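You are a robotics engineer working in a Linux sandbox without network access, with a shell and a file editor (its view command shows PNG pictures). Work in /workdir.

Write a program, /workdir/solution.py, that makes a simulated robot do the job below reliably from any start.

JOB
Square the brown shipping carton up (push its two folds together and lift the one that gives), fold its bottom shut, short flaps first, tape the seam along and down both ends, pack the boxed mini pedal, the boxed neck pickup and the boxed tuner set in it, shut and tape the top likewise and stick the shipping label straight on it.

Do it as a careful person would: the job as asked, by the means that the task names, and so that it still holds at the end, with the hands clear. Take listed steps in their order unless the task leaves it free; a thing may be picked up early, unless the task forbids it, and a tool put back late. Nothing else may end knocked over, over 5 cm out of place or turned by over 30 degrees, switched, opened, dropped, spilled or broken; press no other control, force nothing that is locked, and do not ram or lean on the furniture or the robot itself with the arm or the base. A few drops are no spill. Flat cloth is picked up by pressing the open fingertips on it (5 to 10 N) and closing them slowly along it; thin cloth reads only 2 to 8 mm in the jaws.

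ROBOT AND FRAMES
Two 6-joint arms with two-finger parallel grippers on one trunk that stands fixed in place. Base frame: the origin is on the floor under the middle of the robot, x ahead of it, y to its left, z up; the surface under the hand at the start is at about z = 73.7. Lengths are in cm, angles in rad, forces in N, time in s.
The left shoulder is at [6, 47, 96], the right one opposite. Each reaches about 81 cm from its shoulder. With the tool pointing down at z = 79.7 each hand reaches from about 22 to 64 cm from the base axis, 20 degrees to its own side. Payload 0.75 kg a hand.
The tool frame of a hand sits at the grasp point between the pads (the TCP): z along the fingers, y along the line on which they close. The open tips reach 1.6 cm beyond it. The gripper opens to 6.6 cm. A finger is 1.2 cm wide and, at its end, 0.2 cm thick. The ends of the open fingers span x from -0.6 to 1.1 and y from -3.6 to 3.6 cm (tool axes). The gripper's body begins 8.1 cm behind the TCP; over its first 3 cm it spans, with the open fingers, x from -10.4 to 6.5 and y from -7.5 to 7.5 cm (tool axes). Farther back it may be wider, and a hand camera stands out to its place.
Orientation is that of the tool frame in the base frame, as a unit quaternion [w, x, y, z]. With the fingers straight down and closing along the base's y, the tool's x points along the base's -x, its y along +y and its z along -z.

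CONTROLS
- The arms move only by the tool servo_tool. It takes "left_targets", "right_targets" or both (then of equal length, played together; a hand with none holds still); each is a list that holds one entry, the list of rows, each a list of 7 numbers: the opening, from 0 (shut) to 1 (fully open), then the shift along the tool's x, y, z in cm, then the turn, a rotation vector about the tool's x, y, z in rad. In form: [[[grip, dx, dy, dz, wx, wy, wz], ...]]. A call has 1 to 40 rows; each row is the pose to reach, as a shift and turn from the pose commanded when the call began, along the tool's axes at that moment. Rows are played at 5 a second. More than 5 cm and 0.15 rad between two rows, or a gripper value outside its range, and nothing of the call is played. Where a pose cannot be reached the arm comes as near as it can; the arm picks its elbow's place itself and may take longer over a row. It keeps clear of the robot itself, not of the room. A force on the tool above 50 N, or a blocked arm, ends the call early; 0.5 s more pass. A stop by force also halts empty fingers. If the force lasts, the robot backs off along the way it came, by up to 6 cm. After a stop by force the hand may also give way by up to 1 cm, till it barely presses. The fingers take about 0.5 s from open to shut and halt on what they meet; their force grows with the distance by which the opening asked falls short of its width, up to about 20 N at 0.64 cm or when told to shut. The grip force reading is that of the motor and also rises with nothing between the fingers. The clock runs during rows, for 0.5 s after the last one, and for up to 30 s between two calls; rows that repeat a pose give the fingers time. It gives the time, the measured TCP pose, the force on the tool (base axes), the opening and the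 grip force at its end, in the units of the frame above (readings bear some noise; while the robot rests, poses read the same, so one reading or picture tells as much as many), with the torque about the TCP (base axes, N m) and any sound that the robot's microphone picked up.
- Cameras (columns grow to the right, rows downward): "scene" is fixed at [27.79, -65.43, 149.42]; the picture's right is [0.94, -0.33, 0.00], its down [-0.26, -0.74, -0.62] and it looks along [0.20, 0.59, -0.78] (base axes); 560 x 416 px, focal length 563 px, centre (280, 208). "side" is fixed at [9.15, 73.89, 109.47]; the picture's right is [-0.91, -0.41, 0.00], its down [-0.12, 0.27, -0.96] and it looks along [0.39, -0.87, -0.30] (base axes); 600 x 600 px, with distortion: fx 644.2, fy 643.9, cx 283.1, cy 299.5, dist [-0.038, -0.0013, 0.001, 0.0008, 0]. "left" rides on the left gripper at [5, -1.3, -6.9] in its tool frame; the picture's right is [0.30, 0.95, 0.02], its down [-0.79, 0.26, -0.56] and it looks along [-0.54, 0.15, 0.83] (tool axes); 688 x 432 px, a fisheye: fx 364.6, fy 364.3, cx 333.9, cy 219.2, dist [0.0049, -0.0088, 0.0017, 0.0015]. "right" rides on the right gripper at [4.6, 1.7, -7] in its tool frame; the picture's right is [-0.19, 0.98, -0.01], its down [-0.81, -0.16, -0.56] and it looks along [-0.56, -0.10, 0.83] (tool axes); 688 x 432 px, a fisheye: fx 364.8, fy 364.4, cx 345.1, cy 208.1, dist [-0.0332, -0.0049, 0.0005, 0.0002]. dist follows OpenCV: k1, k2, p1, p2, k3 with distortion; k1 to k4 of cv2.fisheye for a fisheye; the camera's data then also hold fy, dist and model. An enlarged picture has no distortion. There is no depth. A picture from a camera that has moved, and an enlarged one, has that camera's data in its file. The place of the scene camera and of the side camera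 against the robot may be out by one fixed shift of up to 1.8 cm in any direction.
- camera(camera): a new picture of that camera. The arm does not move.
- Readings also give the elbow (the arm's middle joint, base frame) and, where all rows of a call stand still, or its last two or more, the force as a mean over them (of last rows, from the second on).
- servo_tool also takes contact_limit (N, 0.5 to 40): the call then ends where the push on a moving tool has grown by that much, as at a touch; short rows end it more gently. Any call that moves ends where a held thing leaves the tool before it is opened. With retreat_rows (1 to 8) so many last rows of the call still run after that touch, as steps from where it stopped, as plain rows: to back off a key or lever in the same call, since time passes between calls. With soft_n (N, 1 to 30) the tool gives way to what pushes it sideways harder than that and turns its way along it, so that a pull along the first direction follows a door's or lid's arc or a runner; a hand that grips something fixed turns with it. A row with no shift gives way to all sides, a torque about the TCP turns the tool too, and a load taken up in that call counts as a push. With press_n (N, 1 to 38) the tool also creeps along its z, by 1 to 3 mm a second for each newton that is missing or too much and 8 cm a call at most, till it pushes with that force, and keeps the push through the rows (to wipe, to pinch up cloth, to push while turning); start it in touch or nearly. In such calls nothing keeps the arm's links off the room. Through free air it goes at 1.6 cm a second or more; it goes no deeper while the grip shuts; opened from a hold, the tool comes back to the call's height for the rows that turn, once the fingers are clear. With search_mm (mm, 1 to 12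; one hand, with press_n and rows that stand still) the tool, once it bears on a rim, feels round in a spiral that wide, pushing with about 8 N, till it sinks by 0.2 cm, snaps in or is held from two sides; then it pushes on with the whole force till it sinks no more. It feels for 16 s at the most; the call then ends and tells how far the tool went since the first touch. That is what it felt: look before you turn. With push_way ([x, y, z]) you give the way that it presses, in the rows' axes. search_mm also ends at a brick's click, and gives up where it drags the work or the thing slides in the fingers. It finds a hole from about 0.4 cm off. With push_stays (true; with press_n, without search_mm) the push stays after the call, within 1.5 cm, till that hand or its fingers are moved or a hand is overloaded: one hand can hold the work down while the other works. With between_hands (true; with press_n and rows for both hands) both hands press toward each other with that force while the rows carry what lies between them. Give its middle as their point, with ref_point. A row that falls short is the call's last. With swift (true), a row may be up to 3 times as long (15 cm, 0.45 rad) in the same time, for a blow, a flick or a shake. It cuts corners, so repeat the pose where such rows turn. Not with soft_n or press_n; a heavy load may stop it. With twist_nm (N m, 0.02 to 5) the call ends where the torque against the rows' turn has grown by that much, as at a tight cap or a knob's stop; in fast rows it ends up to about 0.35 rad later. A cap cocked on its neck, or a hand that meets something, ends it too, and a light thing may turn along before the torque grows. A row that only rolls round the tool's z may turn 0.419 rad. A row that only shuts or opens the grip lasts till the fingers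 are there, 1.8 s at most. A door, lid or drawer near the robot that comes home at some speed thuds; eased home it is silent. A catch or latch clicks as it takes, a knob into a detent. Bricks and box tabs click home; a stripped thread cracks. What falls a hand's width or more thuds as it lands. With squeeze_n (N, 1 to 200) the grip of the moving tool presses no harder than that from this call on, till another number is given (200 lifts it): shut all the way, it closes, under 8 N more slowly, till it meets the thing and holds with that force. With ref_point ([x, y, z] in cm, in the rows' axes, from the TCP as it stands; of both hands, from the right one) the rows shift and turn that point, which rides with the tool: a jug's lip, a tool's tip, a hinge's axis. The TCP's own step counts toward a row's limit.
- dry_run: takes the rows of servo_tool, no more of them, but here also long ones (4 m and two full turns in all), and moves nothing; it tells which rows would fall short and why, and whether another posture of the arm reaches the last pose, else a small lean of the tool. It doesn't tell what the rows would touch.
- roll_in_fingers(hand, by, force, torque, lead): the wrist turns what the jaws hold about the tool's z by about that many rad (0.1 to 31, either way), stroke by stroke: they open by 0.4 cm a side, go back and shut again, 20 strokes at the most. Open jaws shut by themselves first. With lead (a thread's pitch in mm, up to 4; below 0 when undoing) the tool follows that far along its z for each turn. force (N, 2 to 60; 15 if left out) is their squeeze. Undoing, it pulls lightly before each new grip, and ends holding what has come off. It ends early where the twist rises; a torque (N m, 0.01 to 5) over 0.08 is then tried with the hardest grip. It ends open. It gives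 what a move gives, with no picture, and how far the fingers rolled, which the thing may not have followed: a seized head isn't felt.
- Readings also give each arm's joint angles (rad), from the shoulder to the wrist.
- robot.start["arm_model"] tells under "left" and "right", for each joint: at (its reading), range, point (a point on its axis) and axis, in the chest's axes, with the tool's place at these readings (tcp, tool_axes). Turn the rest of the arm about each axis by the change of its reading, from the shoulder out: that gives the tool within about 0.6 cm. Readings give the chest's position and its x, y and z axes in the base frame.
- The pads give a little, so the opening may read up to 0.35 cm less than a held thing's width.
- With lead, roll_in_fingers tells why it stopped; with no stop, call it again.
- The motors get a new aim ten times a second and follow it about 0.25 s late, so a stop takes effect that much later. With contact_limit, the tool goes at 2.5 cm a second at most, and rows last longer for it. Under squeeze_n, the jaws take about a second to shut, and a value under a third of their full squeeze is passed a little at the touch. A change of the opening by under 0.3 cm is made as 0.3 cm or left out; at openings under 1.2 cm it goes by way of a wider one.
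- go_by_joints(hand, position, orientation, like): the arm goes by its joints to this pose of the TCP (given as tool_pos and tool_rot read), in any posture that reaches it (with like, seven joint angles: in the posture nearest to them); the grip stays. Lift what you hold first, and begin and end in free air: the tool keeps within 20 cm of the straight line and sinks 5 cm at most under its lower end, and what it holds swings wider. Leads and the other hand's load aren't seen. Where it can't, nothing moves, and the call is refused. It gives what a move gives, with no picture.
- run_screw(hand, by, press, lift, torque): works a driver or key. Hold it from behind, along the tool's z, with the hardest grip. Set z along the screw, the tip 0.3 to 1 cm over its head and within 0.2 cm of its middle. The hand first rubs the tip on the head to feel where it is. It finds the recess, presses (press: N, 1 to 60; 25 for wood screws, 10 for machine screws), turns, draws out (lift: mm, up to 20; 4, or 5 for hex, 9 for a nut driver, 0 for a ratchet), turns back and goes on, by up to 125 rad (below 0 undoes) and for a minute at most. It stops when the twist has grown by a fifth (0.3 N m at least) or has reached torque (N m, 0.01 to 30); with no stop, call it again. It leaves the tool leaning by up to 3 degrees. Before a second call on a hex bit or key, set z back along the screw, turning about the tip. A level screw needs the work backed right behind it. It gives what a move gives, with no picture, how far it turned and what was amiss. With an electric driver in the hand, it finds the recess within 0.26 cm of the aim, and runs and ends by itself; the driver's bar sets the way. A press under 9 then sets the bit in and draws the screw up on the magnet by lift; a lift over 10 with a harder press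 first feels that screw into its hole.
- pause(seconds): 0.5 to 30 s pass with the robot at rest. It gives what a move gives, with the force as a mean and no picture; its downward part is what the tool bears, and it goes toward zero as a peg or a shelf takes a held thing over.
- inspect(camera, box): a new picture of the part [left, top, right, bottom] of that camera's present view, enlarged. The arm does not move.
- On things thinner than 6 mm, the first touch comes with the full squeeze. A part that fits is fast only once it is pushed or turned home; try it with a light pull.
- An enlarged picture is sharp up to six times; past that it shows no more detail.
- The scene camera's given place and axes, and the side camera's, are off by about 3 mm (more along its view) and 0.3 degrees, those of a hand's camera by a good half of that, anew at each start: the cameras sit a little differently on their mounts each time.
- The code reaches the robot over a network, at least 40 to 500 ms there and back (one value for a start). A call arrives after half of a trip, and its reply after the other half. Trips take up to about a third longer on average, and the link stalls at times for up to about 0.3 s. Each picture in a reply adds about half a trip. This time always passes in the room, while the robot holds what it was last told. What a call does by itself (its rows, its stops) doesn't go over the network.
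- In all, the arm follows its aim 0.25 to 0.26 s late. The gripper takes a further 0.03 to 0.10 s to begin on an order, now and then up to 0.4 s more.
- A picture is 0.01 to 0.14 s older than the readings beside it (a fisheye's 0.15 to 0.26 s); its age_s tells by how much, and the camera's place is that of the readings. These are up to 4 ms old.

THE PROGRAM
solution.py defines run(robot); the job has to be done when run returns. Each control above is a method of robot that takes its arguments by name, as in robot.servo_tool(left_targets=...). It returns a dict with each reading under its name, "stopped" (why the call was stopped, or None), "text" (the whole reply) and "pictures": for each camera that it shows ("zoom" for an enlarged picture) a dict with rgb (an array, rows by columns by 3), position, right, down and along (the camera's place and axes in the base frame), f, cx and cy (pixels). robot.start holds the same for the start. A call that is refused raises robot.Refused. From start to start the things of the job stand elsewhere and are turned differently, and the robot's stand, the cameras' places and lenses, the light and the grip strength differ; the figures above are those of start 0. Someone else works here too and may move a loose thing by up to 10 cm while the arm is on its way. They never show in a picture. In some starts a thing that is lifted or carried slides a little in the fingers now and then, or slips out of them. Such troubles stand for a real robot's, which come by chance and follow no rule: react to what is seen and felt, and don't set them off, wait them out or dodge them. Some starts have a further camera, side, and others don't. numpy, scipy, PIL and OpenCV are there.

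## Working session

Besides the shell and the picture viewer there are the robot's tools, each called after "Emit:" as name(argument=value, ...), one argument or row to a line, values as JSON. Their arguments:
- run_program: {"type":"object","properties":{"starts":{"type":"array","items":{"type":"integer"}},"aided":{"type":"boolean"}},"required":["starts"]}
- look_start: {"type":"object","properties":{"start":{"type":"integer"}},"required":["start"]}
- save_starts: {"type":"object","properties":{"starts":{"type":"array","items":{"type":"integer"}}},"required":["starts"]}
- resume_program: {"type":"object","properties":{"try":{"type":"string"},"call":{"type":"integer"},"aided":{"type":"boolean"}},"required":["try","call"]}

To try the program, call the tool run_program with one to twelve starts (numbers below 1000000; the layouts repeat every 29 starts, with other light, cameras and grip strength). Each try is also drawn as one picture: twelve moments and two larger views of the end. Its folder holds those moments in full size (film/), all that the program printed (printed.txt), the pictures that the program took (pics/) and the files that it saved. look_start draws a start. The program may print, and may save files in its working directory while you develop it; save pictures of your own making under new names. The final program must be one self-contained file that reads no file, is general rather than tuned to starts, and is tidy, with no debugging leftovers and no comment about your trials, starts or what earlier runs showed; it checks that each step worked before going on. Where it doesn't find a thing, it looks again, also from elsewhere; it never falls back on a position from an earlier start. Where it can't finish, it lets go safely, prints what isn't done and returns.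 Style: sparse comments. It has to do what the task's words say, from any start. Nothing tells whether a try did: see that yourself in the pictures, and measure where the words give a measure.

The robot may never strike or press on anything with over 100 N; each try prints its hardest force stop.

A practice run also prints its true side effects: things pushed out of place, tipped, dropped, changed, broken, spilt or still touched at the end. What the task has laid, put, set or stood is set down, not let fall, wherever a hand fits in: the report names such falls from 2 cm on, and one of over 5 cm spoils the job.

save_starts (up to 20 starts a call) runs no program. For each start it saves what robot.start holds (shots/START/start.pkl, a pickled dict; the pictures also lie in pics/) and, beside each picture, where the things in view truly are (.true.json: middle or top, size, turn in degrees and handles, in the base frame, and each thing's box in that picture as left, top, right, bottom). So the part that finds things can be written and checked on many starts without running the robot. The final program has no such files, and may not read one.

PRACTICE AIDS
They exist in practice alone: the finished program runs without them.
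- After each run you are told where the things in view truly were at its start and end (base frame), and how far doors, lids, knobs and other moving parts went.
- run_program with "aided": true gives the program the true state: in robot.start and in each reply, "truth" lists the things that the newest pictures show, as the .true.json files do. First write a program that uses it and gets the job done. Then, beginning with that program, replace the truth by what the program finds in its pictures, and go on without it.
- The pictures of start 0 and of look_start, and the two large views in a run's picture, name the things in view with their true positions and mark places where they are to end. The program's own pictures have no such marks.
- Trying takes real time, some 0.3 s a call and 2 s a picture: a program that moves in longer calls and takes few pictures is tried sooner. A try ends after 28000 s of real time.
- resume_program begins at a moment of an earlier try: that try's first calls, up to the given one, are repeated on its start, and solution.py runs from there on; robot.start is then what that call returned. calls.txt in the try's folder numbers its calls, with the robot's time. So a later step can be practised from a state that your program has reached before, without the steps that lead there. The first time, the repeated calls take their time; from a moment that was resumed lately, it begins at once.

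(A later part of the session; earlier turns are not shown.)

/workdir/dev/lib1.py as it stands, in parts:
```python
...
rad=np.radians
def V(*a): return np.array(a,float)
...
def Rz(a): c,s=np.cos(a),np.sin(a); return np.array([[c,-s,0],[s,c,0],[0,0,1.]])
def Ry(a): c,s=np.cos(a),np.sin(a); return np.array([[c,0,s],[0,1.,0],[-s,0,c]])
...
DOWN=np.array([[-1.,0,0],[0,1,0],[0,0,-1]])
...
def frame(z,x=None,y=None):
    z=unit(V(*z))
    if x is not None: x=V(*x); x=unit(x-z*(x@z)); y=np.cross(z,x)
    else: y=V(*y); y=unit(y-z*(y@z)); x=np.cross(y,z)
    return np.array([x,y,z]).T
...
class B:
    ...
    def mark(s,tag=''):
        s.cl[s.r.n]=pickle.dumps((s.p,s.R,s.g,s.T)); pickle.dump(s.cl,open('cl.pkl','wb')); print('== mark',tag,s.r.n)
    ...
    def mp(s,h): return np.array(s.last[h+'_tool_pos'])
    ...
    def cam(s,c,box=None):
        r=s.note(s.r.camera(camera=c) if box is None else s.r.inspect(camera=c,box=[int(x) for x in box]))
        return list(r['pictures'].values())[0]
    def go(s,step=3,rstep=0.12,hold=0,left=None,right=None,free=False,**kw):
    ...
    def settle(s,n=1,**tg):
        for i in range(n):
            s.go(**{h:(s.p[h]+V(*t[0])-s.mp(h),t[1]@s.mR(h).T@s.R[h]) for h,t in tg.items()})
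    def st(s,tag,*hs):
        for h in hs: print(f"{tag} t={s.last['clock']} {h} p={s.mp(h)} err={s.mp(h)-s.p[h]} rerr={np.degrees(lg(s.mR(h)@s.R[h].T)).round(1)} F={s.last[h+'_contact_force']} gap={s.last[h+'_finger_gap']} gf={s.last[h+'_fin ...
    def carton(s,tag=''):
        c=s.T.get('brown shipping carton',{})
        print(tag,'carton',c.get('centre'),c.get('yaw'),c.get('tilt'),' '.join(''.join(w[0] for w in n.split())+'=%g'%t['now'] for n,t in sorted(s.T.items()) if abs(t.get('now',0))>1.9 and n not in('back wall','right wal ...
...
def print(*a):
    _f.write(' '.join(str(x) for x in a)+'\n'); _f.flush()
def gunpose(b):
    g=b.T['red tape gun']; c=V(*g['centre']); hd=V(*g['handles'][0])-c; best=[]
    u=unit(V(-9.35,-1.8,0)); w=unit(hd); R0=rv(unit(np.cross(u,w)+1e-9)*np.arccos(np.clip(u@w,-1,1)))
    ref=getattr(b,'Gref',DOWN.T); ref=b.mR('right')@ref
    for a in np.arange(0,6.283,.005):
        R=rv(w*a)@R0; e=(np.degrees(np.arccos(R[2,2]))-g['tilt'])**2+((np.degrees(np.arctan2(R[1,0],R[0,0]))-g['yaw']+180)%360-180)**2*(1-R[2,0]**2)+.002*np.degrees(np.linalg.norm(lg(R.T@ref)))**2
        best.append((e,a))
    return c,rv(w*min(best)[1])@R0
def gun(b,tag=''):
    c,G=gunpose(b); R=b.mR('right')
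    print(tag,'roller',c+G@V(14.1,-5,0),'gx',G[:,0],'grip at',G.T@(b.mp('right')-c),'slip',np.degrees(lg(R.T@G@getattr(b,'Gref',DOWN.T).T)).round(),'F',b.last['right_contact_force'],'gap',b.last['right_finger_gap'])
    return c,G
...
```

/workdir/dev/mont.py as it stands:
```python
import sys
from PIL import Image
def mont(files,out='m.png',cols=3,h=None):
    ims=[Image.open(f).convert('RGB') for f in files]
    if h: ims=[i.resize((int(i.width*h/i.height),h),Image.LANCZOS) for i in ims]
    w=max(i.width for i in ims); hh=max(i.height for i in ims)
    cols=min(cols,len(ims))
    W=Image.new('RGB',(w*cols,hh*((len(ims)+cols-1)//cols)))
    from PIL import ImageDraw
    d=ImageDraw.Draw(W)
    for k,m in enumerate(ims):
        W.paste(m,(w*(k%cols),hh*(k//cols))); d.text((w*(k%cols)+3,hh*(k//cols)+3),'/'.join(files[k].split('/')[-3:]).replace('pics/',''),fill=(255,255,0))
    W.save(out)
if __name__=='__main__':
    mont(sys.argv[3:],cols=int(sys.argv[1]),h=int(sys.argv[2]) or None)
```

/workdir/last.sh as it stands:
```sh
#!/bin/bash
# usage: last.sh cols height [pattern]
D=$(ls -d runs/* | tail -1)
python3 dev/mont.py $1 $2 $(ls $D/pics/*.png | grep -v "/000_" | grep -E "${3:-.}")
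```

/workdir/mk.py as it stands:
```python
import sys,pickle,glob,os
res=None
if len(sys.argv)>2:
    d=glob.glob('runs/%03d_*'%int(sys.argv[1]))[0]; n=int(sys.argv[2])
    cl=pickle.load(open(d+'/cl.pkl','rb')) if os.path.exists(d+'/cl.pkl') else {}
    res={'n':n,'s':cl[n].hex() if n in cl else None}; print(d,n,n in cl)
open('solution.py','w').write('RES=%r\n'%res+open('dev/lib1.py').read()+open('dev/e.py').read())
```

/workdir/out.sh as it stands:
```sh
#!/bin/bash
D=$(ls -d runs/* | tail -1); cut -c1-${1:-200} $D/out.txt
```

Emit:
resume_program(
  try="020_start2",
  call=51,
  aided=true,
)

```text
start 2: the program ran to its end; ended at 109 s after 30 calls; force stops 0; side effects: none; picture: runs/022_start2/film.png
truly, at the start (base frame, cm): brown shipping carton middle [42.6, -10.9, 73.9], turned -100.0 degrees; boxed mini pedal middle [33.5, 19.7, 75.9], turned -99.0 degrees; brown shipping carton inside top [38.2, -10.1, 82.6], turned -100.0 degrees; boxed neck pickup middle [50.5, 23.7, 75.6], turned 85.0 degrees; boxed tuner set middle [41.8, 20.6, 75.7], turned 70.0 degrees; shipping label middle [61.8, 20.1, 81.3], turned -74.0 degrees; brown shipping carton left bottom flap middle [34.3, -5.8, 74.6], turned to 0.0 degrees (shut 90.0, open 0.0); brown shipping carton front bottom flap middle [33.3, -9.2, 73.9], turned to 0.0 degrees (shut 90.0, open 0.0); brown shipping carton left wall middle [43.2, -7.4, 74.6], turned to 2.0 degrees (shut 90.0, open 0.0); brown shipping carton back bottom flap middle [30.3, -25.9, 74.9], turned to 0.0 degrees (shut 90.0, open 0.0); brown shipping carton right bottom flap middle [30.0, -29.4, 74.2], turned to -0.0 degrees (shut 90.0, open 0.0); brown shipping carton back wall middle [39.5, -27.6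, 74.9], turned to 178.0 degrees (shut 90.0, open 0.0); brown shipping carton left top flap middle [52.0, -9.1, 74.6], turned to 0.0 degrees (shut 90.0, open 0.0); brown shipping carton front top flap middle [51.8, -12.6, 73.9], turned to 0.0 degrees (shut 90.0, open 0.0); power lead middle [42.6, 35.1, 74.0]; brown shipping carton right wall middle [38.9, -31.1, 74.2], turned to 2.0 degrees (shut 90.0, open 0.0)
truly, at the end (base frame, cm): brown shipping carton middle [27.9, -5.7, 87.4], turned -93.0 degrees; boxed mini pedal middle [33.5, 19.7, 75.9], turned -99.0 degrees; brown shipping carton inside top [36.6, -6.2, 91.9], turned -93.0 degrees; boxed neck pickup middle [50.5, 23.7, 75.6], turned 85.0 degrees; boxed tuner set middle [41.4, 20.9, 75.7], turned 69.0 degrees; shipping label middle [61.8, 20.1, 81.3], turned -74.0 degrees; brown shipping carton left bottom flap middle [37.1, 1.9, 92.2], turned to 88.7 degrees (shut 90.0, open 0.0); brown shipping carton right bottom flap middle [36.0, -13.8, 92.3], turned to 87.7 degrees (shut 90.0, open 0.0); brown shipping carton front bottom flap middle [27.8, -5.7, 96.8], turned to -1.4 degrees (shut 90.0, open 0.0); brown shipping carton back bottom flap middle [45.4, -6.1, 96.8], turned to -1.5 degrees (shut 90.0, open 0.0); brown shipping carton left wall middle [37.2, 6.3, 87.4], turned to 91.7 degrees (shut 90.0, open 0.0); brown shipping carton right wall middle [36.0, -18.1, 87.4], turned to 91.7 degrees (shut 90.0, open 0.0); brown shipping carton back wall middle [45.3, -6.1, 87.4], turned to 88.3 degrees (shut 90.0, open 0.0); brown shipping carton left top flap middle [37.2, 6.3, 78.4], turned to 0.0 degrees (shut 90.0, open 0.0); brown shipping carton right top flap middle [35.9, -18.1, 78.4], turned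 to 0.0 degrees (shut 90.0, open 0.0); brown shipping carton front top flap middle [28.0, -5.7, 78.0], turned to 1.2 degrees (shut 90.0, open 0.0)
truly, parts that move: brown shipping carton left bottom flap turns from 90 (shut) to 0 (open) degrees: 0 at the start, 0 to 159.1 on the way, 88.7 at the end; brown shipping carton front bottom flap turns from 90 (shut) to 0 (open) degrees: 0 at the start, -1.4 to 1.2 on the way, -1.4 at the end; brown shipping carton left wall turns from 90 (shut) to 0 (open) degrees: 2 at the start, 2 to 94.7 on the way, 91.7 at the end; brown shipping carton back bottom flap turns from 90 (shut) to 0 (open) degrees: 0 at the start, -2.2 to 0 on the way, -1.5 at the end; brown shipping carton right bottom flap turns from 90 (shut) to 0 (open) degrees: -0 at the start, -0.2 to 160.2 on the way, 87.7 at the end; brown shipping carton back wall turns from 90 (shut) to 0 (open) degrees: 178 at the start, 85.3 to 178 on the way, 88.3 at the end; brown shipping carton left top flap turns from 90 (shut) to 0 (open) degrees: 0 at the start, 0 to 0 on the way, 0 at the end; brown shipping carton front top flap turns from 90 (shut) to 0 (open) degrees: 0 at the start, -2.7 to 2.6 on the way, 1.2 at the end
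```

```bash
cd /workdir; ./out.sh 130 ; ./last.sh 4 280 '/[01][^6]'
```

```text
 t=81.6 left p=[36.52  9.73 98.35] err=[-0.25  0.24 -0.51] rerr=[ 0.8  0.7 -0.8] F=[-7.0, 4.9, 1.2] gap=3.3 gf=0.0
 t=81.6 right p=[ 35.14 -23.41  98.81] err=[-0.19 -0.12 -0.05] rerr=[-0.1  0.3  0.2] F=[-6.9, -2.7, 0.6] gap=3.3 gf=0.0
== mark  55
0 carton [27.3, -6.5, 87.4] -93.0 90 lbf=2.1 lw=92.5 rbf=2.2
30 carton [27.5, -5.0, 87.4] -92.0 90 lbf=33.8 lw=88.1 rbf=15.4
60 carton [28.0, -4.8, 87.4] -92.0 90 lbf=67.9 lw=87.8 rbf=47.2
90 carton [28.3, -4.8, 87.4] -92.0 90 btf=3.4 ftf=-2.1 lbf=98.8 lw=87.9 rbf=97
70 carton [27.7, -4.7, 87.4] -92.0 90 lbf=91.3 lw=87.7 rbf=80.5
50 carton [27.1, -4.7, 87.4] -92.0 90 ftf=2.6 lbf=75.4 lw=87.8 rbf=53.2
30 carton [26.9, -4.6, 87.4] -92.0 90 lbf=58.4 lw=87.7 rbf=48.6
10 carton [26.9, -4.6, 87.4] -92.0 90 lbf=50.1 lw=87.7 rbf=48.6
60 carton [27.7, -5.4, 87.4] -92.0 90 btf=3.5 lbf=68.4 lw=87.5 rbf=61.8
90 carton [28.4, -5.6, 87.4] -92.0 90 btf=7.7 ftf=-2.7 lbf=98.3 lw=87.7 rbf=94.7
120 carton [28.7, -6.2, 87.4] -91.0 90 bbf=-2.2 btf=6.4 lbf=152.7 lw=90.3 rbf=138.2
90 carton [28.0, -5.8, 87.4] -92.0 90 lbf=111.5 lw=90.6 rbf=108.2
70 carton [27.5, -5.9, 87.4] -92.0 90 ftf=2.1 lbf=95.3 lw=90.7 rbf=83.7
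50 carton [27.4, -5.8, 87.4] -92.0 90 ftf=2 lbf=79.6 lw=90.7 rbf=71.2
90 carton [27.9, -5.4, 87.4] -91.0 90 btf=2.7 lbf=100.6 lw=88.9 rbf=100.5
120 carton [28.6, -6.4, 87.4] -91.0 90 btf=2.7 lbf=146.6 lw=92.1 rbf=151.3
145 carton [28.3, -6.4, 87.4] -91.0 90 ftf=2.2 lbf=159.1 lw=92.1 rbf=160
 t=102.3 left p=[36.87  2.41 88.75] err=[ 0.43  0.45 -0.76] rerr=[0.6 0.9 1.8] F=[11.3, -11.6, 7.6] gap=3.28 gf=0.0
 t=102.3 right p=[ 36.22 -15.68  90.1 ] err=[0.56 0.08 0.59] rerr=[ 0.7 -0.5 -1.2] F=[6.3, 4.3, 7.3] gap=3.3 gf=0.1
120 carton [28.6, -6.4, 87.4] -91.0 90 lbf=153.4 lw=91.7 rbf=153.4
100 carton [28.6, -6.4, 87.4] -91.0 90 lbf=128.1 lw=91.8 rbf=121
80 carton [28.0, -5.9, 87.4] -93.0 90 lbf=104.9 lw=91.9 rbf=98.1
60 carton [27.9, -5.7, 87.4] -93.0 90 lbf=89.1 lw=91.7 rbf=87.8
 carton [27.9, -5.7, 87.4] -93.0 90 lbf=88.7 lw=91.7 rbf=87.7
== mark  81
```

View /workdir/m.png

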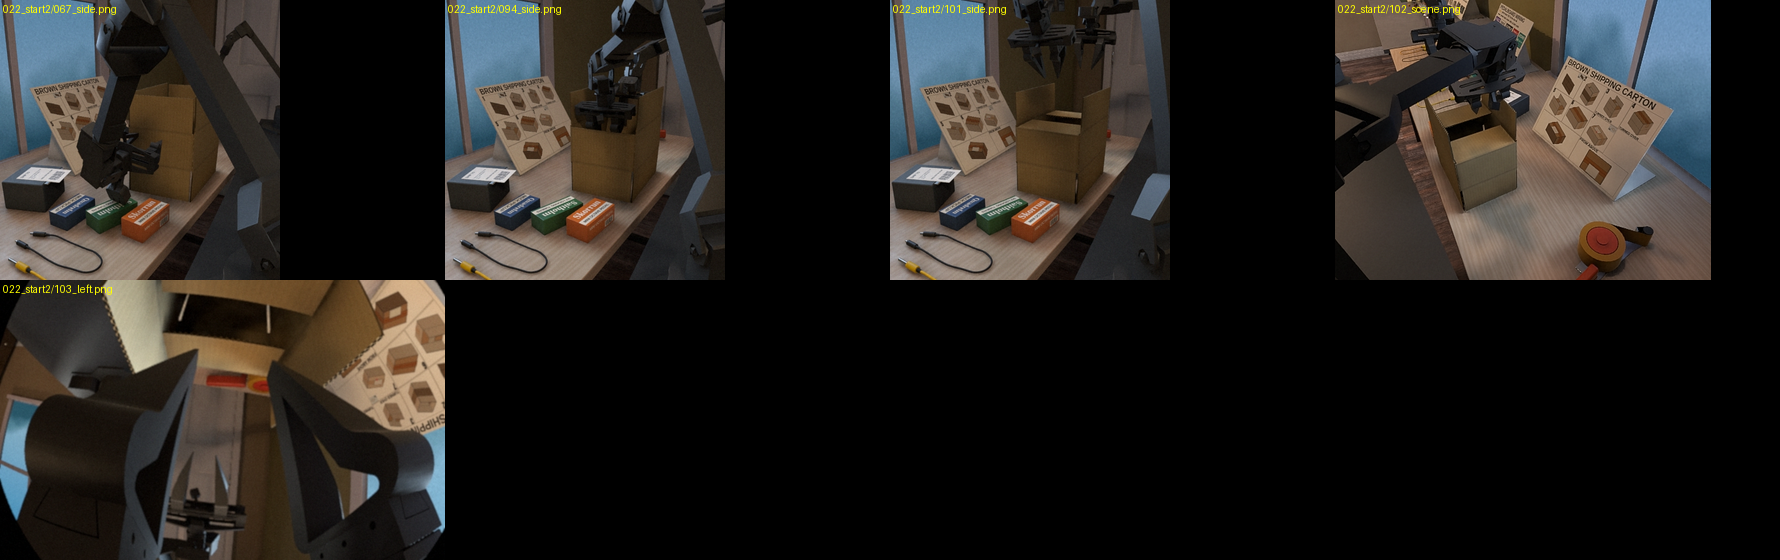

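```bash
cd /workdir; cat >> dev/lib1.py <<'E'
def stand(b):
    T=b.T; f=V(*T['brown shipping carton']['centre']); k=V(*T['back wall']['centre']); l=V(*T['left wall']['centre']); r=V(*T['right wall']['centre'])
    return (f+k)/2,np.arctan2(*(r-l)[1::-1])
E
cat > dev/e.py <<'E'
def run(robot):
    b=B(robot); z0=73.7; tip=V(.25,0,1.6)
    b.go(left=(b.p['left']+V(0,10,10),),right=(b.p['right']+V(0,-4,10),))
    C,a=stand(b); C[2]=z0; print(C,a)
    P=lambda c,a,z,g:(c+Rz(a)@V(0,-8.7,z),Rz(a)@DOWN,g)
    b.go(right=[P(C,a,31,.6)],free=True); b.go(right=P(C,a,25,.6),step=1.5); b.go(right=P(C,a,25,0),hold=3); b.carton('pinch'); b.st('','right')
    C1=V(38,-5,z0)
    b.go(right=[P(C+(C1-C)*u,a*(1-u),25.3,0) for u in np.linspace(0,1,20)]); b.carton('yaw'); b.st('','right')
    b.go(right=(None,None,.6),hold=2); b.go(right=P(C1,0,33,.6)); b.cam('scene'); b.carton('free'); print(stand(b)); b.mark()
    C,a=stand(b); C[2]=z0+18.75; A=Rz(a)
    def two(y,z,t,g=.5):
        o={}
        for h,s in(('left',1),('right',-1)):
            R=A@frame([0,-s*np.sin(t),-np.cos(t)],x=[0,s,0]); o[h]=(C+A@V(0,s*y,z)-R@tip,R,g)
        return o
    b.go(**two(15,13,.8),free=True); b.go(**two(12,6,.8))
    arc=lambda ph,r=5.5:two(8.7-r*np.sin(rad(ph))+.7*np.cos(rad(ph)),r*np.cos(rad(ph))+.8*np.sin(rad(ph)),.8)
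    for ph in(0,15,30,45,60,75,90):
        b.go(**arc(ph),step=1); b.carton(ph); b.st('','left','right')
        if ph==45 and b.T['front bottom flap']['now']+b.T['back bottom flap']['now']<50: break
    b.cam('scene'); b.cam('side'); b.mark()
E
python3 mk.py 22 63
```

```text
runs/022_start2 63 False
```

Emit:
resume_program(
  try="022_start2",
  call=63,
  aided=true,
)

```text
start 2: the program ran to its end; ended at 118 s after 16 calls; force stops 0; side effects: ship box back bottom is still touched; ship box front bottom is still touched; picture: runs/023_start2/film.png
truly, at the start (base frame, cm): brown shipping carton middle [42.6, -10.9, 73.9], turned -100.0 degrees; boxed mini pedal middle [33.5, 19.7, 75.9], turned -99.0 degrees; brown shipping carton inside top [38.2, -10.1, 82.6], turned -100.0 degrees; boxed neck pickup middle [50.5, 23.7, 75.6], turned 85.0 degrees; boxed tuner set middle [41.8, 20.6, 75.7], turned 70.0 degrees; shipping label middle [61.8, 20.1, 81.3], turned -74.0 degrees; brown shipping carton left bottom flap middle [34.3, -5.8, 74.6], turned to 0.0 degrees (shut 90.0, open 0.0); brown shipping carton front bottom flap middle [33.3, -9.2, 73.9], turned to 0.0 degrees (shut 90.0, open 0.0); brown shipping carton left wall middle [43.2, -7.4, 74.6], turned to 2.0 degrees (shut 90.0, open 0.0); brown shipping carton back bottom flap middle [30.3, -25.9, 74.9], turned to 0.0 degrees (shut 90.0, open 0.0); brown shipping carton right bottom flap middle [30.0, -29.4, 74.2], turned to -0.0 degrees (shut 90.0, open 0.0); brown shipping carton back wall middle [39.5, -27.6, 74.9], turned to 178.0 degrees (shut 90.0, open 0.0); brown shipping carton left top flap middle [52.0, -9.1, 74.6], turned to 0.0 degrees (shut 90.0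, open 0.0); brown shipping carton front top flap middle [51.8, -12.6, 73.9], turned to 0.0 degrees (shut 90.0, open 0.0); power lead middle [42.6, 35.1, 74.0]; brown shipping carton right wall middle [38.9, -31.1, 74.2], turned to 2.0 degrees (shut 90.0, open 0.0)
truly, at the end (base frame, cm): brown shipping carton middle [37.4, -14.7, 87.4], turned 1.0 degrees; boxed mini pedal middle [33.5, 19.7, 75.9], turned -99.0 degrees; boxed neck pickup middle [50.5, 23.7, 75.6], turned 85.0 degrees; boxed tuner set middle [41.4, 20.9, 75.7], turned 69.0 degrees; shipping label middle [61.8, 20.1, 81.3], turned -74.0 degrees; brown shipping carton front bottom flap middle [37.4, -14.4, 96.8], turned to 3.4 degrees (shut 90.0, open 0.0); brown shipping carton back bottom flap middle [37.0, 2.4, 96.8], turned to 3.5 degrees (shut 90.0, open 0.0); brown shipping carton back wall middle [37.0, 2.7, 87.4], turned to 90.1 degrees (shut 90.0, open 0.0); brown shipping carton left bottom flap middle [28.4, -6.2, 94.9], turned to 49.9 degrees (shut 90.0, open 0.0); brown shipping carton right wall middle [49.4, -5.7, 87.4], turned to 89.9 degrees (shut 90.0, open 0.0); brown shipping carton front top flap middle [37.4, -14.6, 78.0], turned to 0.2 degrees (shut 90.0, open 0.0); brown shipping carton left wall middle [25.1, -6.2, 87.4], turned to 89.9 degrees (shut 90.0, open 0.0); brown shipping carton back top flap middle [37.0, 2.6, 78.0], turned to 1.4 degrees (shut 90.0, open 0.0); brown shipping carton right top flap middle [49.4, -5.7, 78.4], turned to 0.0 degrees (shut 90.0, open 0.0); brown shipping carton left top flap middle [25.1, -6.2, 78.4], turned to 0.0 degrees (shut 90.0, open 0.0); label feeder middle [64.3, 20.8, 77.5], turned -74.0 degrees
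truly, parts that move: brown shipping carton left bottom flap turns from 90 (shut) to 0 (open) degrees: 0 at the start, 0 to 98.8 on the way, 49.9 at the end; brown shipping carton front bottom flap turns from 90 (shut) to 0 (open) degrees: 0 at the start, -1.8 to 3.4 on the way, 3.4 at the end; brown shipping carton left wall turns from 90 (shut) to 0 (open) degrees: 2 at the start, 2 to 94.7 on the way, 89.9 at the end; brown shipping carton back bottom flap turns from 90 (shut) to 0 (open) degrees: 0 at the start, -0.4 to 3.5 on the way, 3.5 at the end; brown shipping carton right bottom flap turns from 90 (shut) to 0 (open) degrees: -0 at the start, -0.2 to 97 on the way, 48.3 at the end; brown shipping carton back wall turns from 90 (shut) to 0 (open) degrees: 178 at the start, 85.3 to 178 on the way, 90.1 at the end; brown shipping carton left top flap turns from 90 (shut) to 0 (open) degrees: 0 at the start, 0 to 0 on the way, 0 at the end; brown shipping carton front top flap turns from 90 (shut) to 0 (open) degrees: 0 at the start, -2.1 to 2.6 on the way, 0.2 at the end
```

```bash
cd /workdir; ./out.sh 130 ; ./last.sh 4 300
```

```text
[35.55 -5.15 73.7 ] -1.5995949470353477
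pinch carton [28.0, -4.5, 87.4] -89.0 90 lbf=50 lw=86.8 rbf=48.5
 t=101.6 right p=[26.97 -4.98 99.15] err=[ 0.12 -0.08  0.45] rerr=[ 0.5 -0.2 -0.6] F=[1.8, 2.3, 2.9] gap=0.24 gf=32.9
yaw carton [37.6, -14.8, 87.7] 1.0 90 fbf=3 lbf=50 lw=89.5 rbf=48.5
 t=106.2 right p=[ 38.07 -14.11  99.38] err=[ 0.07 -0.41  0.38] rerr=[ 0.5 -0.7 -2.4] F=[-9.3, -9.9, -0.4] gap=0.24 gf=33.3
free carton [37.4, -14.8, 87.4] 1.0 90 lbf=49.9 lw=89.4 rbf=48.3
(array([37.35, -6.15, 87.4 ]), np.float64(0.012345051844224481))
== mark  71
0 carton [37.4, -14.8, 87.4] 1.0 90 lbf=49.9 lw=89.4 rbf=48.3
 t=114.8 left p=[ 37.     4.6  100.17] err=[-0.22  0.38  0.93] rerr=[-0.9 -0.3  0. ] F=[-6.8, 7.1, -1.1] gap=3.3 gf=0.0
 t=114.8 right p=[ 37.11 -16.97  99.22] err=[-0.37 -0.45 -0.02] rerr=[ 0.  -0.1  0.1] F=[-8.9, -5.0, -0.4] gap=3.34 gf=0.1
15 carton [37.4, -14.6, 87.4] 1.0 90 bbf=3.4 fbf=3.4 lbf=49.9 lw=89.9 rbf=48.3
 t=115.8 left p=[ 37.76   3.84 100.09] err=[0.52 1.06 0.83] rerr=[-0.5 -0.3  1.2] F=[-8.3, 12.5, 0.1] gap=3.3 gf=0.1
 t=115.8 right p=[ 37.69 -16.17  99.18] err=[ 0.23 -1.09 -0.08] rerr=[-0.1  0.1 -1.4] F=[-8.1, -10.3, -0.3] gap=3.34 gf=0.1
30 carton [37.4, -14.6, 87.4] 1.0 90 bbf=3.5 fbf=3.4 lbf=49.9 lw=89.9 rbf=48.3
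 t=116.8 left p=[39.2   3.82 99.4 ] err=[1.94 2.44 0.49] rerr=[ 0.2 -0.5  2.7] F=[-9.1, 21.0, -0.1] gap=3.3 gf=0.0
 t=116.8 right p=[ 38.85 -16.03  98.63] err=[ 1.41 -2.35 -0.28] rerr=[-0.8  0.4 -3.5] F=[-9.0, -17.5, -0.2] gap=3.34 gf=0.0
45 carton [37.4, -14.7, 87.4] 1.0 90 bbf=3.5 fbf=3.4 lbf=49.9 lw=89.9 rbf=48.3
 t=117.8 left p=[40.66  3.83 98.51] err=[3.39 3.7  0.31] rerr=[ 1.  -1.3  3.5] F=[-9.7, 28.0, 0.3] gap=3.3 gf=0.0
 t=117.8 right p=[ 39.96 -16.08  97.69] err=[ 2.53 -3.65 -0.51] rerr=[-1.4  0.4 -5.3] F=[-9.3, -24.8, 1.2] gap=3.34 gf=0.1
== mark  79
```

View /workdir/m.png

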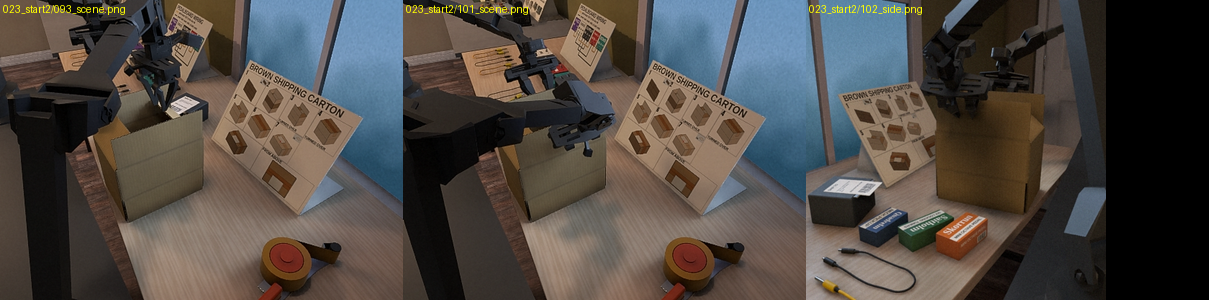

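```bash
cd /workdir; python3 - <<'E'
s=open('dev/e.py').read()
s=s.replace("b.carton(ph); b.st('','left','right')","b.carton(ph)")
s=s.replace("    b.go(left=(b.p['left']+V(0,10,10),),right=(b.p['right']+V(0,-4,10),))\n","    b.go(left=(b.p['left']+V(0,12,0),))\n")
s+='''    b.go(**two(3,12,.8)); b.carton('rel'); b.go(right=([40,-35,105],DOWN),free=True); b.cam('scene'); b.mark()
    C,a=stand(b); C[2]=z0+18.95; A=Rz(a)
    R=A@Rz(-.8)@Ry(-.7)@DOWN
    b.go(left=(C+A@V(-5,0,10)-R@tip,R,1),free=True)
    b.settle(left=(C+A@V(-5,0,8)-R@tip,R))
    p0=b.p['left']-V(0,0,8)
    for z in(6,4,2,1,0,-.5):
        b.go(left=(p0+V(0,0,z),),step=1); b.carton(z); b.st('','left')
    b.cam('scene'); b.cam('left'); b.mark()
'''
open('dev/e.py','w').write(s)
E
python3 mk.py 22 81
```

```text
runs/022_start2 81 True
```

Emit:
resume_program(
  try="022_start2",
  call=81,
  aided=true,
)

```text
start 2: the program ran to its end; ended at 148 s after 29 calls; force stops 0; side effects: ship box left bottom is still touched; ship box back bottom is still touched; ship box front bottom is still touched; picture: runs/024_start2/film.png
truly, at the start (base frame, cm): brown shipping carton middle [42.6, -10.9, 73.9], turned -100.0 degrees; boxed mini pedal middle [33.5, 19.7, 75.9], turned -99.0 degrees; brown shipping carton inside top [38.2, -10.1, 82.6], turned -100.0 degrees; boxed neck pickup middle [50.5, 23.7, 75.6], turned 85.0 degrees; boxed tuner set middle [41.8, 20.6, 75.7], turned 70.0 degrees; shipping label middle [61.8, 20.1, 81.3], turned -74.0 degrees; brown shipping carton left bottom flap middle [34.3, -5.8, 74.6], turned to 0.0 degrees (shut 90.0, open 0.0); brown shipping carton front bottom flap middle [33.3, -9.2, 73.9], turned to 0.0 degrees (shut 90.0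, open 0.0); brown shipping carton left wall middle [43.2, -7.4, 74.6], turned to 2.0 degrees (shut 90.0, open 0.0); brown shipping carton back bottom flap middle [30.3, -25.9, 74.9], turned to 0.0 degrees (shut 90.0, open 0.0); brown shipping carton right bottom flap middle [30.0, -29.4, 74.2], turned to -0.0 degrees (shut 90.0, open 0.0); brown shipping carton back wall middle [39.5, -27.6, 74.9], turned to 178.0 degrees (shut 90.0, open 0.0); brown shipping carton left top flap middle [52.0, -9.1, 74.6], turned to 0.0 degrees (shut 90.0, open 0.0); brown shipping carton front top flap middle [51.8, -12.6, 73.9], turned to 0.0 degrees (shut 90.0, open 0.0); power lead middle [42.6, 35.1, 74.0]; brown shipping carton right wall middle [38.9, -31.1, 74.2], turned to 2.0 degrees (shut 90.0, open 0.0)
truly, at the end (base frame, cm): brown shipping carton middle [42.1, -10.0, 87.4], turned 4.0 degrees; boxed mini pedal middle [33.5, 19.7, 75.9], turned -99.0 degrees; brown shipping carton inside top [41.5, -1.3, 91.8], turned 4.0 degrees; boxed neck pickup middle [50.5, 23.7, 75.6], turned 85.0 degrees; boxed tuner set middle [41.4, 20.9, 75.7], turned 69.0 degrees; shipping label middle [61.8, 20.1, 81.3], turned -74.0 degrees; brown shipping carton left bottom flap middle [34.0, -1.9, 92.1], turned to 88.6 degrees (shut 90.0, open 0.0); brown shipping carton front bottom flap middle [42.0, -8.9, 96.7], turned to 14.3 degrees (shut 90.0, open 0.0); brown shipping carton left wall middle [29.7, -2.1, 87.4], turned to 87.7 degrees (shut 90.0, open 0.0); brown shipping carton back bottom flap middle [41.9, 3.4, 94.0], turned to 68.4 degrees (shut 90.0, open 0.0); brown shipping carton right bottom flap middle [49.7, -0.6, 92.1], turned to 89.2 degrees (shut 90.0, open 0.0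); brown shipping carton back wall middle [41.6, 7.4, 87.3], turned to 92.3 degrees (shut 90.0, open 0.0); brown shipping carton left top flap middle [29.8, -2.1, 78.4], turned to 1.4 degrees (shut 90.0, open 0.0); brown shipping carton front top flap middle [42.1, -10.0, 78.0], turned to 0.6 degrees (shut 90.0, open 0.0); brown shipping carton right wall middle [54.0, -0.5, 87.4], turned to 87.7 degrees (shut 90.0, open 0.0); brown shipping carton back top flap middle [41.7, 6.7, 78.0], turned to 8.7 degrees (shut 90.0, open 0.0)
truly, parts that move: brown shipping carton left bottom flap turns from 90 (shut) to 0 (open) degrees: 0 at the start, 0 to 159.1 on the way, 88.6 at the end; brown shipping carton front bottom flap turns from 90 (shut) to 0 (open) degrees: 0 at the start, -1.7 to 53.8 on the way, 14.3 at the end; brown shipping carton left wall turns from 90 (shut) to 0 (open) degrees: 2 at the start, 2 to 92.1 on the way, 87.7 at the end; brown shipping carton back bottom flap turns from 90 (shut) to 0 (open) degrees: 0 at the start, -2.2 to 68.4 on the way, 68.4 at the end; brown shipping carton right bottom flap turns from 90 (shut) to 0 (open) degrees: -0 at the start, -0 to 160.2 on the way, 89.2 at the end; brown shipping carton back wall turns from 90 (shut) to 0 (open) degrees: 178 at the start, 87.9 to 178 on the way, 92.3 at the end; brown shipping carton left top flap turns from 90 (shut) to 0 (open) degrees: 0 at the start, 0 to 1.4 on the way, 1.4 at the end; brown shipping carton front top flap turns from 90 (shut) to 0 (open) degrees: 0 at the start, -2.7 to 2.2 on the way, 0.6 at the end
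```

```bash
cd /workdir; ./out.sh 130 ; ./last.sh 4 280
```

```text
[36.6 -5.9 73.7] -1.619937061210917
pinch carton [28.9, -5.7, 87.4] -89.0 90 lbf=88.6 lw=88.8 rbf=87.7
 t=119.0 right p=[27.88 -5.5  98.64] err=[-0.03 -0.03 -0.06] rerr=[-0.4 -0.2 -0.2] F=[4.9, 8.3, 3.8] gap=0.24 gf=32.9
yaw carton [38.0, -14.9, 87.9] 2.0 90 fbf=4.5 lbf=88.5 lw=87.7 rbf=87.6
 t=123.6 right p=[ 38.04 -14.06  99.07] err=[ 0.04 -0.36  0.07] rerr=[-0.3 -0.3 -1.5] F=[-9.4, -10.1, -2.3] gap=0.24 gf=33.3
free carton [37.9, -14.9, 87.4] 2.0 90 lbf=88.4 lw=87.7 rbf=87.5
(array([37.9, -6.2, 87.4]), np.float64(0.036868531821733434))
== mark  89
0 carton [37.9, -14.9, 87.4] 2.0 90 lbf=88.4 lw=87.7 rbf=87.5
15 carton [38.1, -14.6, 87.4] 3.0 90 bbf=5.4 fbf=4.7 lbf=88.4 lw=87.8 rbf=87.6
30 carton [38.1, -14.6, 87.4] 3.0 90 bbf=13.8 fbf=12 lbf=88.4 lw=87.9 rbf=87.8
45 carton [38.1, -14.4, 87.4] 3.0 90 bbf=28.7 btf=2.5 fbf=15.6 lbf=88.4 lw=87.9 rbf=88.3
== mark  97
rel carton [38.4, -13.9, 90.6] 1.0 75 bbf=30.3 fbf=53.8 lbf=88.9 lw=87.7 rbf=88.5
== mark  100
6 carton [39.4, -16.3, 87.4] -9.0 90 bbf=13.7 fbf=25.2 lbf=88 lw=88.7 rbf=87.3
 t=143.8 left p=[ 35.57  -6.36 100.39] err=[ 0.01  0.11 -0.3 ] rerr=[ 0.4  0.2 -0.1] F=[0.6, -1.8, 5.7] gap=6.6 gf=0.1
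4 carton [39.6, -15.1, 87.8] -9.0 92 bbf=27.4 btf=7.4 fbf=25.2 lbf=88 lw=88.7 rbf=87.3
 t=144.7 left p=[35.39 -6.67 99.57] err=[-0.17 -0.2   0.88] rerr=[-0.3 -1.5 -1.7] F=[1.8, -4.2, 13.4] gap=6.6 gf=0.0
2 carton [39.9, -13.8, 87.4] -8.0 91 bbf=39.5 btf=17.1 fbf=19.3 lbf=88 lw=88.8 rbf=87.7
 t=145.7 left p=[35.29 -6.87 98.21] err=[-0.27 -0.4   1.52] rerr=[-0.4 -2.3 -2.4] F=[1.0, -4.8, 15.2] gap=6.58 gf=0.0
1 carton [39.9, -13.5, 87.6] -8.0 92 bbf=46.6 btf=16.9 fbf=14.2 lbf=88 lw=88.9 rbf=88
 t=146.5 left p=[35.23 -7.18 97.59] err=[-0.33 -0.71  1.9 ] rerr=[-0.8 -2.8 -3. ] F=[2.3, -7.4, 16.0] gap=6.53 gf=0.1
0 carton [39.8, -13.5, 87.4] -8.0 91 bbf=47.9 btf=17.4 fbf=14.1 lbf=88 lw=88.6 rbf=88.3
 t=147.3 left p=[35.16 -7.5  97.48] err=[-0.4  -1.03  2.79] rerr=[-1.7 -3.4 -3.5] F=[1.9, -8.0, 20.5] gap=6.51 gf=0.0
-0.5 carton [42.1, -10.0, 87.4] 4.0 90 bbf=68.3 btf=8.7 fbf=14.2 lbf=88.4 lw=87.7 rbf=89.2
 t=148.1 left p=[35.47 -6.76 94.85] err=[-0.09 -0.29  0.66] rerr=[-0.  -1.3 -1.7] F=[1.8, -2.9, 10.9] gap=6.56 gf=0.0
== mark  110
```

View /workdir/m.png

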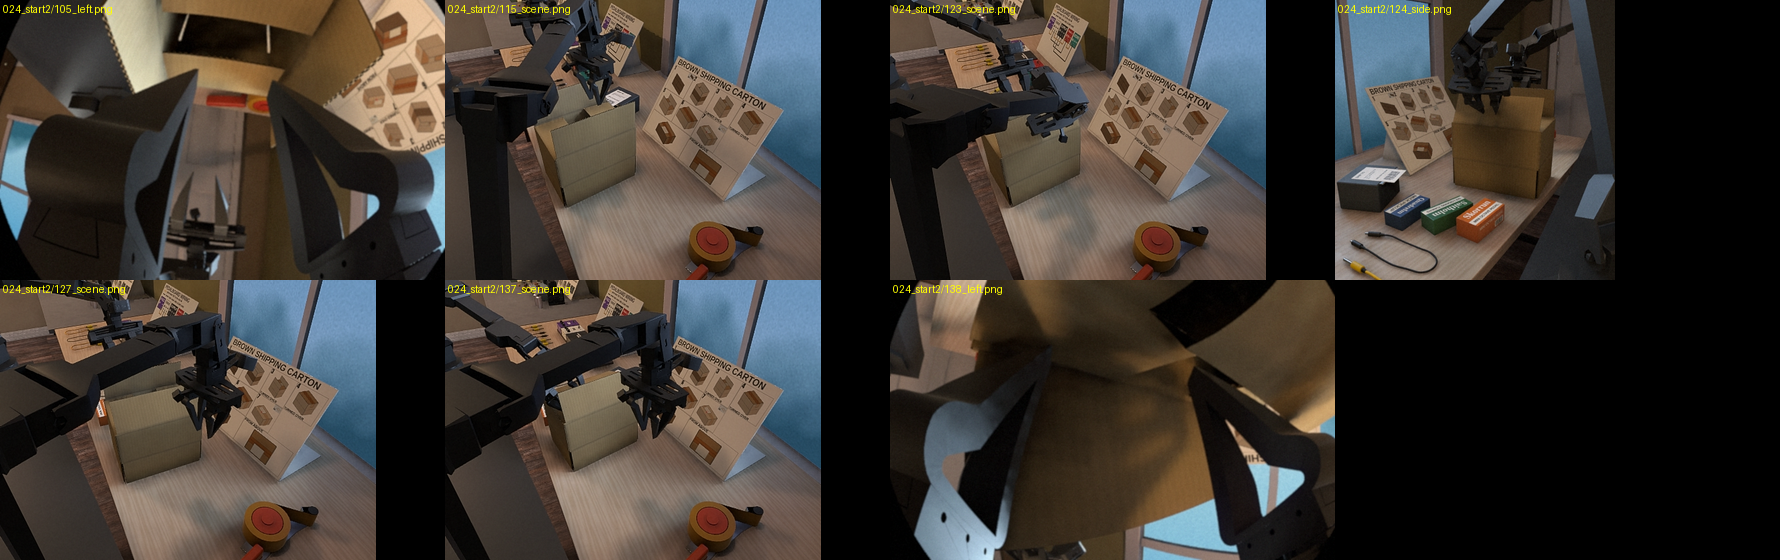

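```bash
cd /workdir; python3 - <<'E'
s=open('dev/lib1.py').read()
s+='''
def ef(b):
    return ' '.join(f"{h[0]} e={(b.mp(h)-b.p[h]).round(1)} F={np.round(b.last[h+'_contact_force'])}" for h in('left','right'))
'''
open('dev/lib1.py','w').write(s)
E
cat > dev/e.py <<'E'
def run(robot):
    b=B(robot); z0=73.7; tip=V(.25,0,1.6)
    C,a=stand(b); C[2]=z0+18.75; A=Rz(a)
    def two(y,z,t,g=.5):
        o={}
        for h,s in(('left',1),('right',-1)):
            R=A@frame([0,-s*np.sin(t),-np.cos(t)],x=[0,s,0]); o[h]=(C+A@V(0,s*y,z)-R@tip,R,g)
        return o
    b.go(**two(15,13,.8),free=True); b.go(**two(12,6,.8)); print(ef(b))
    arc=lambda ph,r=6:two(8.7-r*np.sin(rad(ph))+.7*np.cos(rad(ph)),r*np.cos(rad(ph))+.8*np.sin(rad(ph)),.8)
    for ph in(0,15,30,45,60,75,90,95):
        b.go(**arc(ph),step=1); b.carton(ph); print('     ',ef(b))
    b.cam('scene'); b.mark()
    for ph in(75,60,45,30):
        b.go(**arc(ph),step=1); b.carton(ph); print('     ',ef(b))
    b.go(**two(12,10,.8)); b.carton('rel');  b.cam('scene'); b.mark()
E
python3 mk.py 24 89
```

```text
runs/024_start2 89 True
```

Emit:
resume_program(
  try="024_start2",
  call=89,
  aided=true,
)

```text
start 2: the program ran to its end; ended at 145 s after 17 calls; force stops 0; side effects: none; picture: runs/025_start2/film.png
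truly, at the start (base frame, cm): brown shipping carton middle [42.6, -10.9, 73.9], turned -100.0 degrees; boxed mini pedal middle [33.5, 19.7, 75.9], turned -99.0 degrees; brown shipping carton inside top [38.2, -10.1, 82.6], turned -100.0 degrees; boxed neck pickup middle [50.5, 23.7, 75.6], turned 85.0 degrees; boxed tuner set middle [41.8, 20.6, 75.7], turned 70.0 degrees; shipping label middle [61.8, 20.1, 81.3], turned -74.0 degrees; brown shipping carton left bottom flap middle [34.3, -5.8, 74.6], turned to 0.0 degrees (shut 90.0, open 0.0); brown shipping carton front bottom flap middle [33.3, -9.2, 73.9], turned to 0.0 degrees (shut 90.0, open 0.0); brown shipping carton left wall middle [43.2, -7.4, 74.6], turned to 2.0 degrees (shut 90.0, open 0.0); brown shipping carton back bottom flap middle [30.3, -25.9, 74.9], turned to 0.0 degrees (shut 90.0, open 0.0); brown shipping carton right bottom flap middle [30.0, -29.4, 74.2], turned to -0.0 degrees (shut 90.0, open 0.0); brown shipping carton back wall middle [39.5, -27.6, 74.9], turned to 178.0 degrees (shut 90.0, open 0.0); brown shipping carton left top flap middle [52.0, -9.1, 74.6], turned to 0.0 degrees (shut 90.0, open 0.0); brown shipping carton front top flap middle [51.8, -12.6, 73.9], turned to 0.0 degrees (shut 90.0, open 0.0); power lead middle [42.6, 35.1, 74.0]; brown shipping carton right wall middle [38.9, -31.1, 74.2], turned to 2.0 degrees (shut 90.0, open 0.0)
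truly, at the end (base frame, cm): brown shipping carton middle [35.9, -13.9, 87.4], turned -1.0 degrees; boxed mini pedal middle [33.5, 19.7, 75.9], turned -99.0 degrees; brown shipping carton inside top [36.0, -5.3, 91.9], turned -1.0 degrees; boxed neck pickup middle [50.5, 23.7, 75.6], turned 85.0 degrees; boxed tuner set middle [41.4, 20.9, 75.7], turned 69.0 degrees; shipping label middle [61.8, 20.1, 81.3], turned -74.0 degrees; brown shipping carton back bottom flap middle [36.3, 0.2, 95.3], turned to 49.3 degrees (shut 90.0, open 0.0); brown shipping carton front bottom flap middle [35.9, -10.7, 95.3], turned to 48.7 degrees (shut 90.0, open 0.0); brown shipping carton back wall middle [36.4, 3.4, 87.4], turned to 90.7 degrees (shut 90.0, open 0.0); brown shipping carton right bottom flap middle [44.0, -5.3, 92.2], turned to 87.8 degrees (shut 90.0, open 0.0); brown shipping carton left bottom flap middle [28.2, -5.2, 92.2], turned to 88.6 degrees (shut 90.0, open 0.0); brown shipping carton right wall middle [48.3, -5.5, 87.4], turned to 89.3 degrees (shut 90.0, open 0.0); brown shipping carton left wall middle [23.9, -5.0, 87.4], turned to 89.3 degrees (shut 90.0, open 0.0); brown shipping carton back top flap middle [36.4, 3.3, 78.0], turned to 1.4 degrees (shut 90.0, open 0.0); brown shipping carton front top flap middle [35.9, -14.0, 78.0], turned to -0.6 degrees (shut 90.0, open 0.0); brown shipping carton right top flap middle [48.3, -5.5, 78.4], turned to 0.0 degrees (shut 90.0, open 0.0)
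truly, parts that move: brown shipping carton left bottom flap turns from 90 (shut) to 0 (open) degrees: 0 at the start, 0 to 90 on the way, 88.6 at the end; brown shipping carton front bottom flap turns from 90 (shut) to 0 (open) degrees: 0 at the start, -1.7 to 90.3 on the way, 48.7 at the end; brown shipping carton left wall turns from 90 (shut) to 0 (open) degrees: 2 at the start, 2 to 91.7 on the way, 89.3 at the end; brown shipping carton back bottom flap turns from 90 (shut) to 0 (open) degrees: 0 at the start, -1.5 to 90.3 on the way, 49.3 at the end; brown shipping carton right bottom flap turns from 90 (shut) to 0 (open) degrees: -0 at the start, -0 to 90 on the way, 87.8 at the end; brown shipping carton back wall turns from 90 (shut) to 0 (open) degrees: 178 at the start, 88.3 to 178 on the way, 90.7 at the end; brown shipping carton left top flap turns from 90 (shut) to 0 (open) degrees: 0 at the start, 0 to 0 on the way, 0 at the end; brown shipping carton front top flap turns from 90 (shut) to 0 (open) degrees: 0 at the start, -1.8 to 1.2 on the way, -0.6 at the end
```

```bash
cd /workdir; ./out.sh 130 ; ./last.sh 4 300
```

```text
l e=[ 0.   0.1 -0.3] F=[ 1. -2.  4.] r e=[0.1 0.  0.4] F=[2. 0. 4.]
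0 carton [37.9, -14.9, 87.4] 2.0 90 lbf=88.4 lw=87.7 rbf=87.5
      l e=[-0.4  0.5 -0.9] F=[-6.  7. -1.] r e=[-0.2 -0.2 -0.2] F=[-10.  -6.  -1.]
15 carton [37.9, -14.7, 87.4] 2.0 90 bbf=5.8 fbf=6.3 lbf=88.4 lw=87.8 rbf=87.6
      l e=[ 0.4  1.  -0.9] F=[-8. 12. -0.] r e=[ 0.4 -0.9 -0.2] F=[ -9. -10.  -1.]
30 carton [37.9, -14.7, 87.4] 2.0 90 bbf=14.9 fbf=13.7 lbf=88.4 lw=87.9 rbf=87.8
      l e=[ 1.5  1.8 -0.8] F=[-8. 16.  2.] r e=[ 1.4 -1.8 -0.2] F=[ -8. -14.   1.]
45 carton [37.9, -14.7, 87.4] 2.0 90 bbf=29.5 fbf=29.2 lbf=88.4 lw=87.9 rbf=88.3
      l e=[ 1.8  2.1 -0.7] F=[-7. 17.  2.] r e=[ 1.7 -2.1 -0.2] F=[ -7. -15.   3.]
60 carton [37.9, -14.7, 87.4] 2.0 90 bbf=49.7 fbf=48.7 lbf=88.8 lw=87.9 rbf=88.8
      l e=[ 1.8  2.  -0.5] F=[-7. 17.  6.] r e=[ 1.8 -2.1  0.1] F=[ -5. -16.   6.]
75 carton [37.9, -14.6, 87.4] 2.0 90 bbf=75.2 fbf=76.7 lbf=89.4 lw=87.9 rbf=89.4
      l e=[ 1.9  2.1 -0.4] F=[-6. 16.  8.] r e=[ 1.8 -2.1  0.2] F=[ -6. -15.  10.]
90 carton [38.0, -14.3, 87.4] 1.0 90 bbf=90.3 btf=2.5 fbf=90.3 lbf=90 lw=88.7 rbf=90
      l e=[2.2 2.1 0.3] F=[-9. 22. 13.] r e=[ 2.1 -2.   1.1] F=[  1. -16.  18.]
95 carton [38.0, -14.1, 87.4] 1.0 90 bbf=90.3 btf=3.1 fbf=90.3 lbf=90 lw=88.8 rbf=90
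      l e=[2.3 2.  0.8] F=[-7. 21. 16.] r e=[ 2.1 -1.9  1.6] F=[ -3. -19.  22.]
== mark  100
75 carton [37.4, -14.0, 87.4] 0.0 90 bbf=90.2 btf=3.5 fbf=88.3 lbf=89.9 lw=87.7 rbf=89.9
      l e=[ 2.1  1.6 -1.2] F=[2. 5. 1.] r e=[ 1.5 -1.3 -0.3] F=[ 2. -5.  2.]
60 carton [36.3, -14.0, 87.4] -2.0 90 bbf=77.8 fbf=71.9 lbf=89.3 lw=87.9 rbf=89.5
      l e=[ 1.3  0.8 -1.6] F=[ 7. -3. -2.] r e=[ 0.4 -0.6 -0.8] F=[ 1. -1. -3.]
45 carton [36.0, -14.0, 87.4] -1.0 90 bbf=61.4 fbf=53.4 lbf=88.6 lw=89.1 rbf=88.5
      l e=[ 0.7  0.2 -1.6] F=[ 10. -10.  -1.] r e=[ 0.1 -0.1 -0.9] F=[ 4.  4. -4.]
30 carton [35.9, -13.9, 87.4] -1.0 90 bbf=49.3 fbf=48.7 lbf=88.6 lw=89.3 rbf=87.8
      l e=[ 0.  -0.1 -2. ] F=[  9. -11.  -2.] r e=[ 0.3  0.1 -0.7] F=[10.  7. -2.]
rel carton [35.9, -13.9, 87.4] -1.0 90 bbf=49.3 fbf=48.7 lbf=88.6 lw=89.3 rbf=87.8
== mark  106
```

View /workdir/m.png

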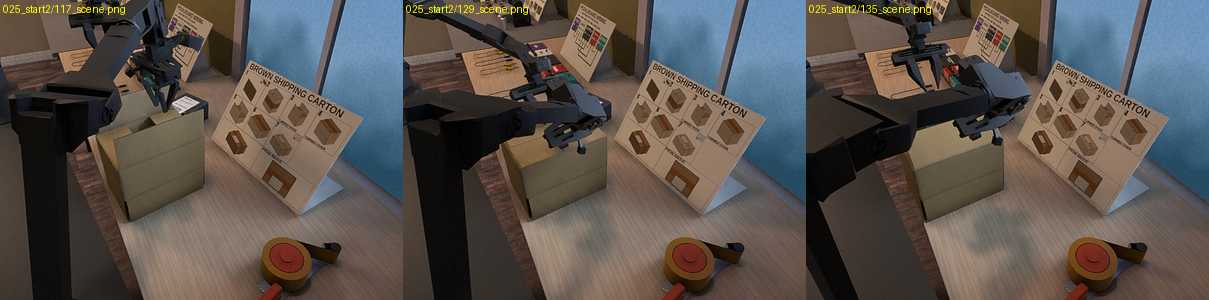

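```bash
cd /workdir; cat > dev/e.py <<'E'
def run(robot):
    b=B(robot); z0=73.7; tip=V(.25,0,1.6); b.pic0={c:b.cam(c) for c in('scene','side')}
    b.go(right=([42,-45,100],DOWN,.7),free=True); b.cam('right')
    C,a=stand(b); C[2]=z0+18.95; A=Rz(a)
    R=A@Rz(-.5)@Ry(-.6)@DOWN
    b.go(left=(C+A@V(-3,0,10)-R@tip,R,1),free=True)
    b.settle(left=(C+A@V(-3,0,8)-R@tip,R))
    p0=b.p['left']-V(0,0,8)
    for z in(4,2,1,0,-.5):
        b.go(left=(p0+V(0,0,z),),step=1); b.carton(z); print('   ',ef(b))
    b.cam('left'); b.mark()
    g=b.T['red tape gun']; G=Rz(rad(g['yaw'])); gc=V(*g['centre'][:2],z0)
    b.go(right=[(gc+G@V(-4.5,-1.75,10),G@DOWN,.7),(gc+G@V(-4.5,-1.75,3),G@DOWN,.7)],step=2.5)
    b.settle(right=(gc+G@V(-4.5,-1.75,2.4),G@DOWN))
    b.go(right=(None,None,0),hold=3); gun(b,'grip'); b.mark()
    b.go(right=(b.p['right']+V(0,0,24),),step=2); gun(b,'up')
    H=np.array([[0,0,-1.],[1,0,0],[0,-1,0]]).T
    b.go(right=([48,-38,z0+33],H@DOWN),step=2,rstep=.1); gun(b,'hang')
    b.go(right=(None,),hold=25); gun(b,'wait'); b.mark()
    C,a=stand(b); C[2]=z0+18.95; A=Rz(a); print(C,a)
    def roller(*p,n=1,step=1.5):
        for i in range(n):
            c,G=gunpose(b); b.go(right=(b.p['right']+C+A@V(*p)-c-G@V(14.1,-5,0),),step=step); gun(b,p)
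    roller(16,-18,-5); roller(16,0,-5,n=2); b.cam('scene'); b.cam('side'); b.cam('left'); b.mark()
E
python3 mk.py 25 106
```

```text
runs/025_start2 106 True
```

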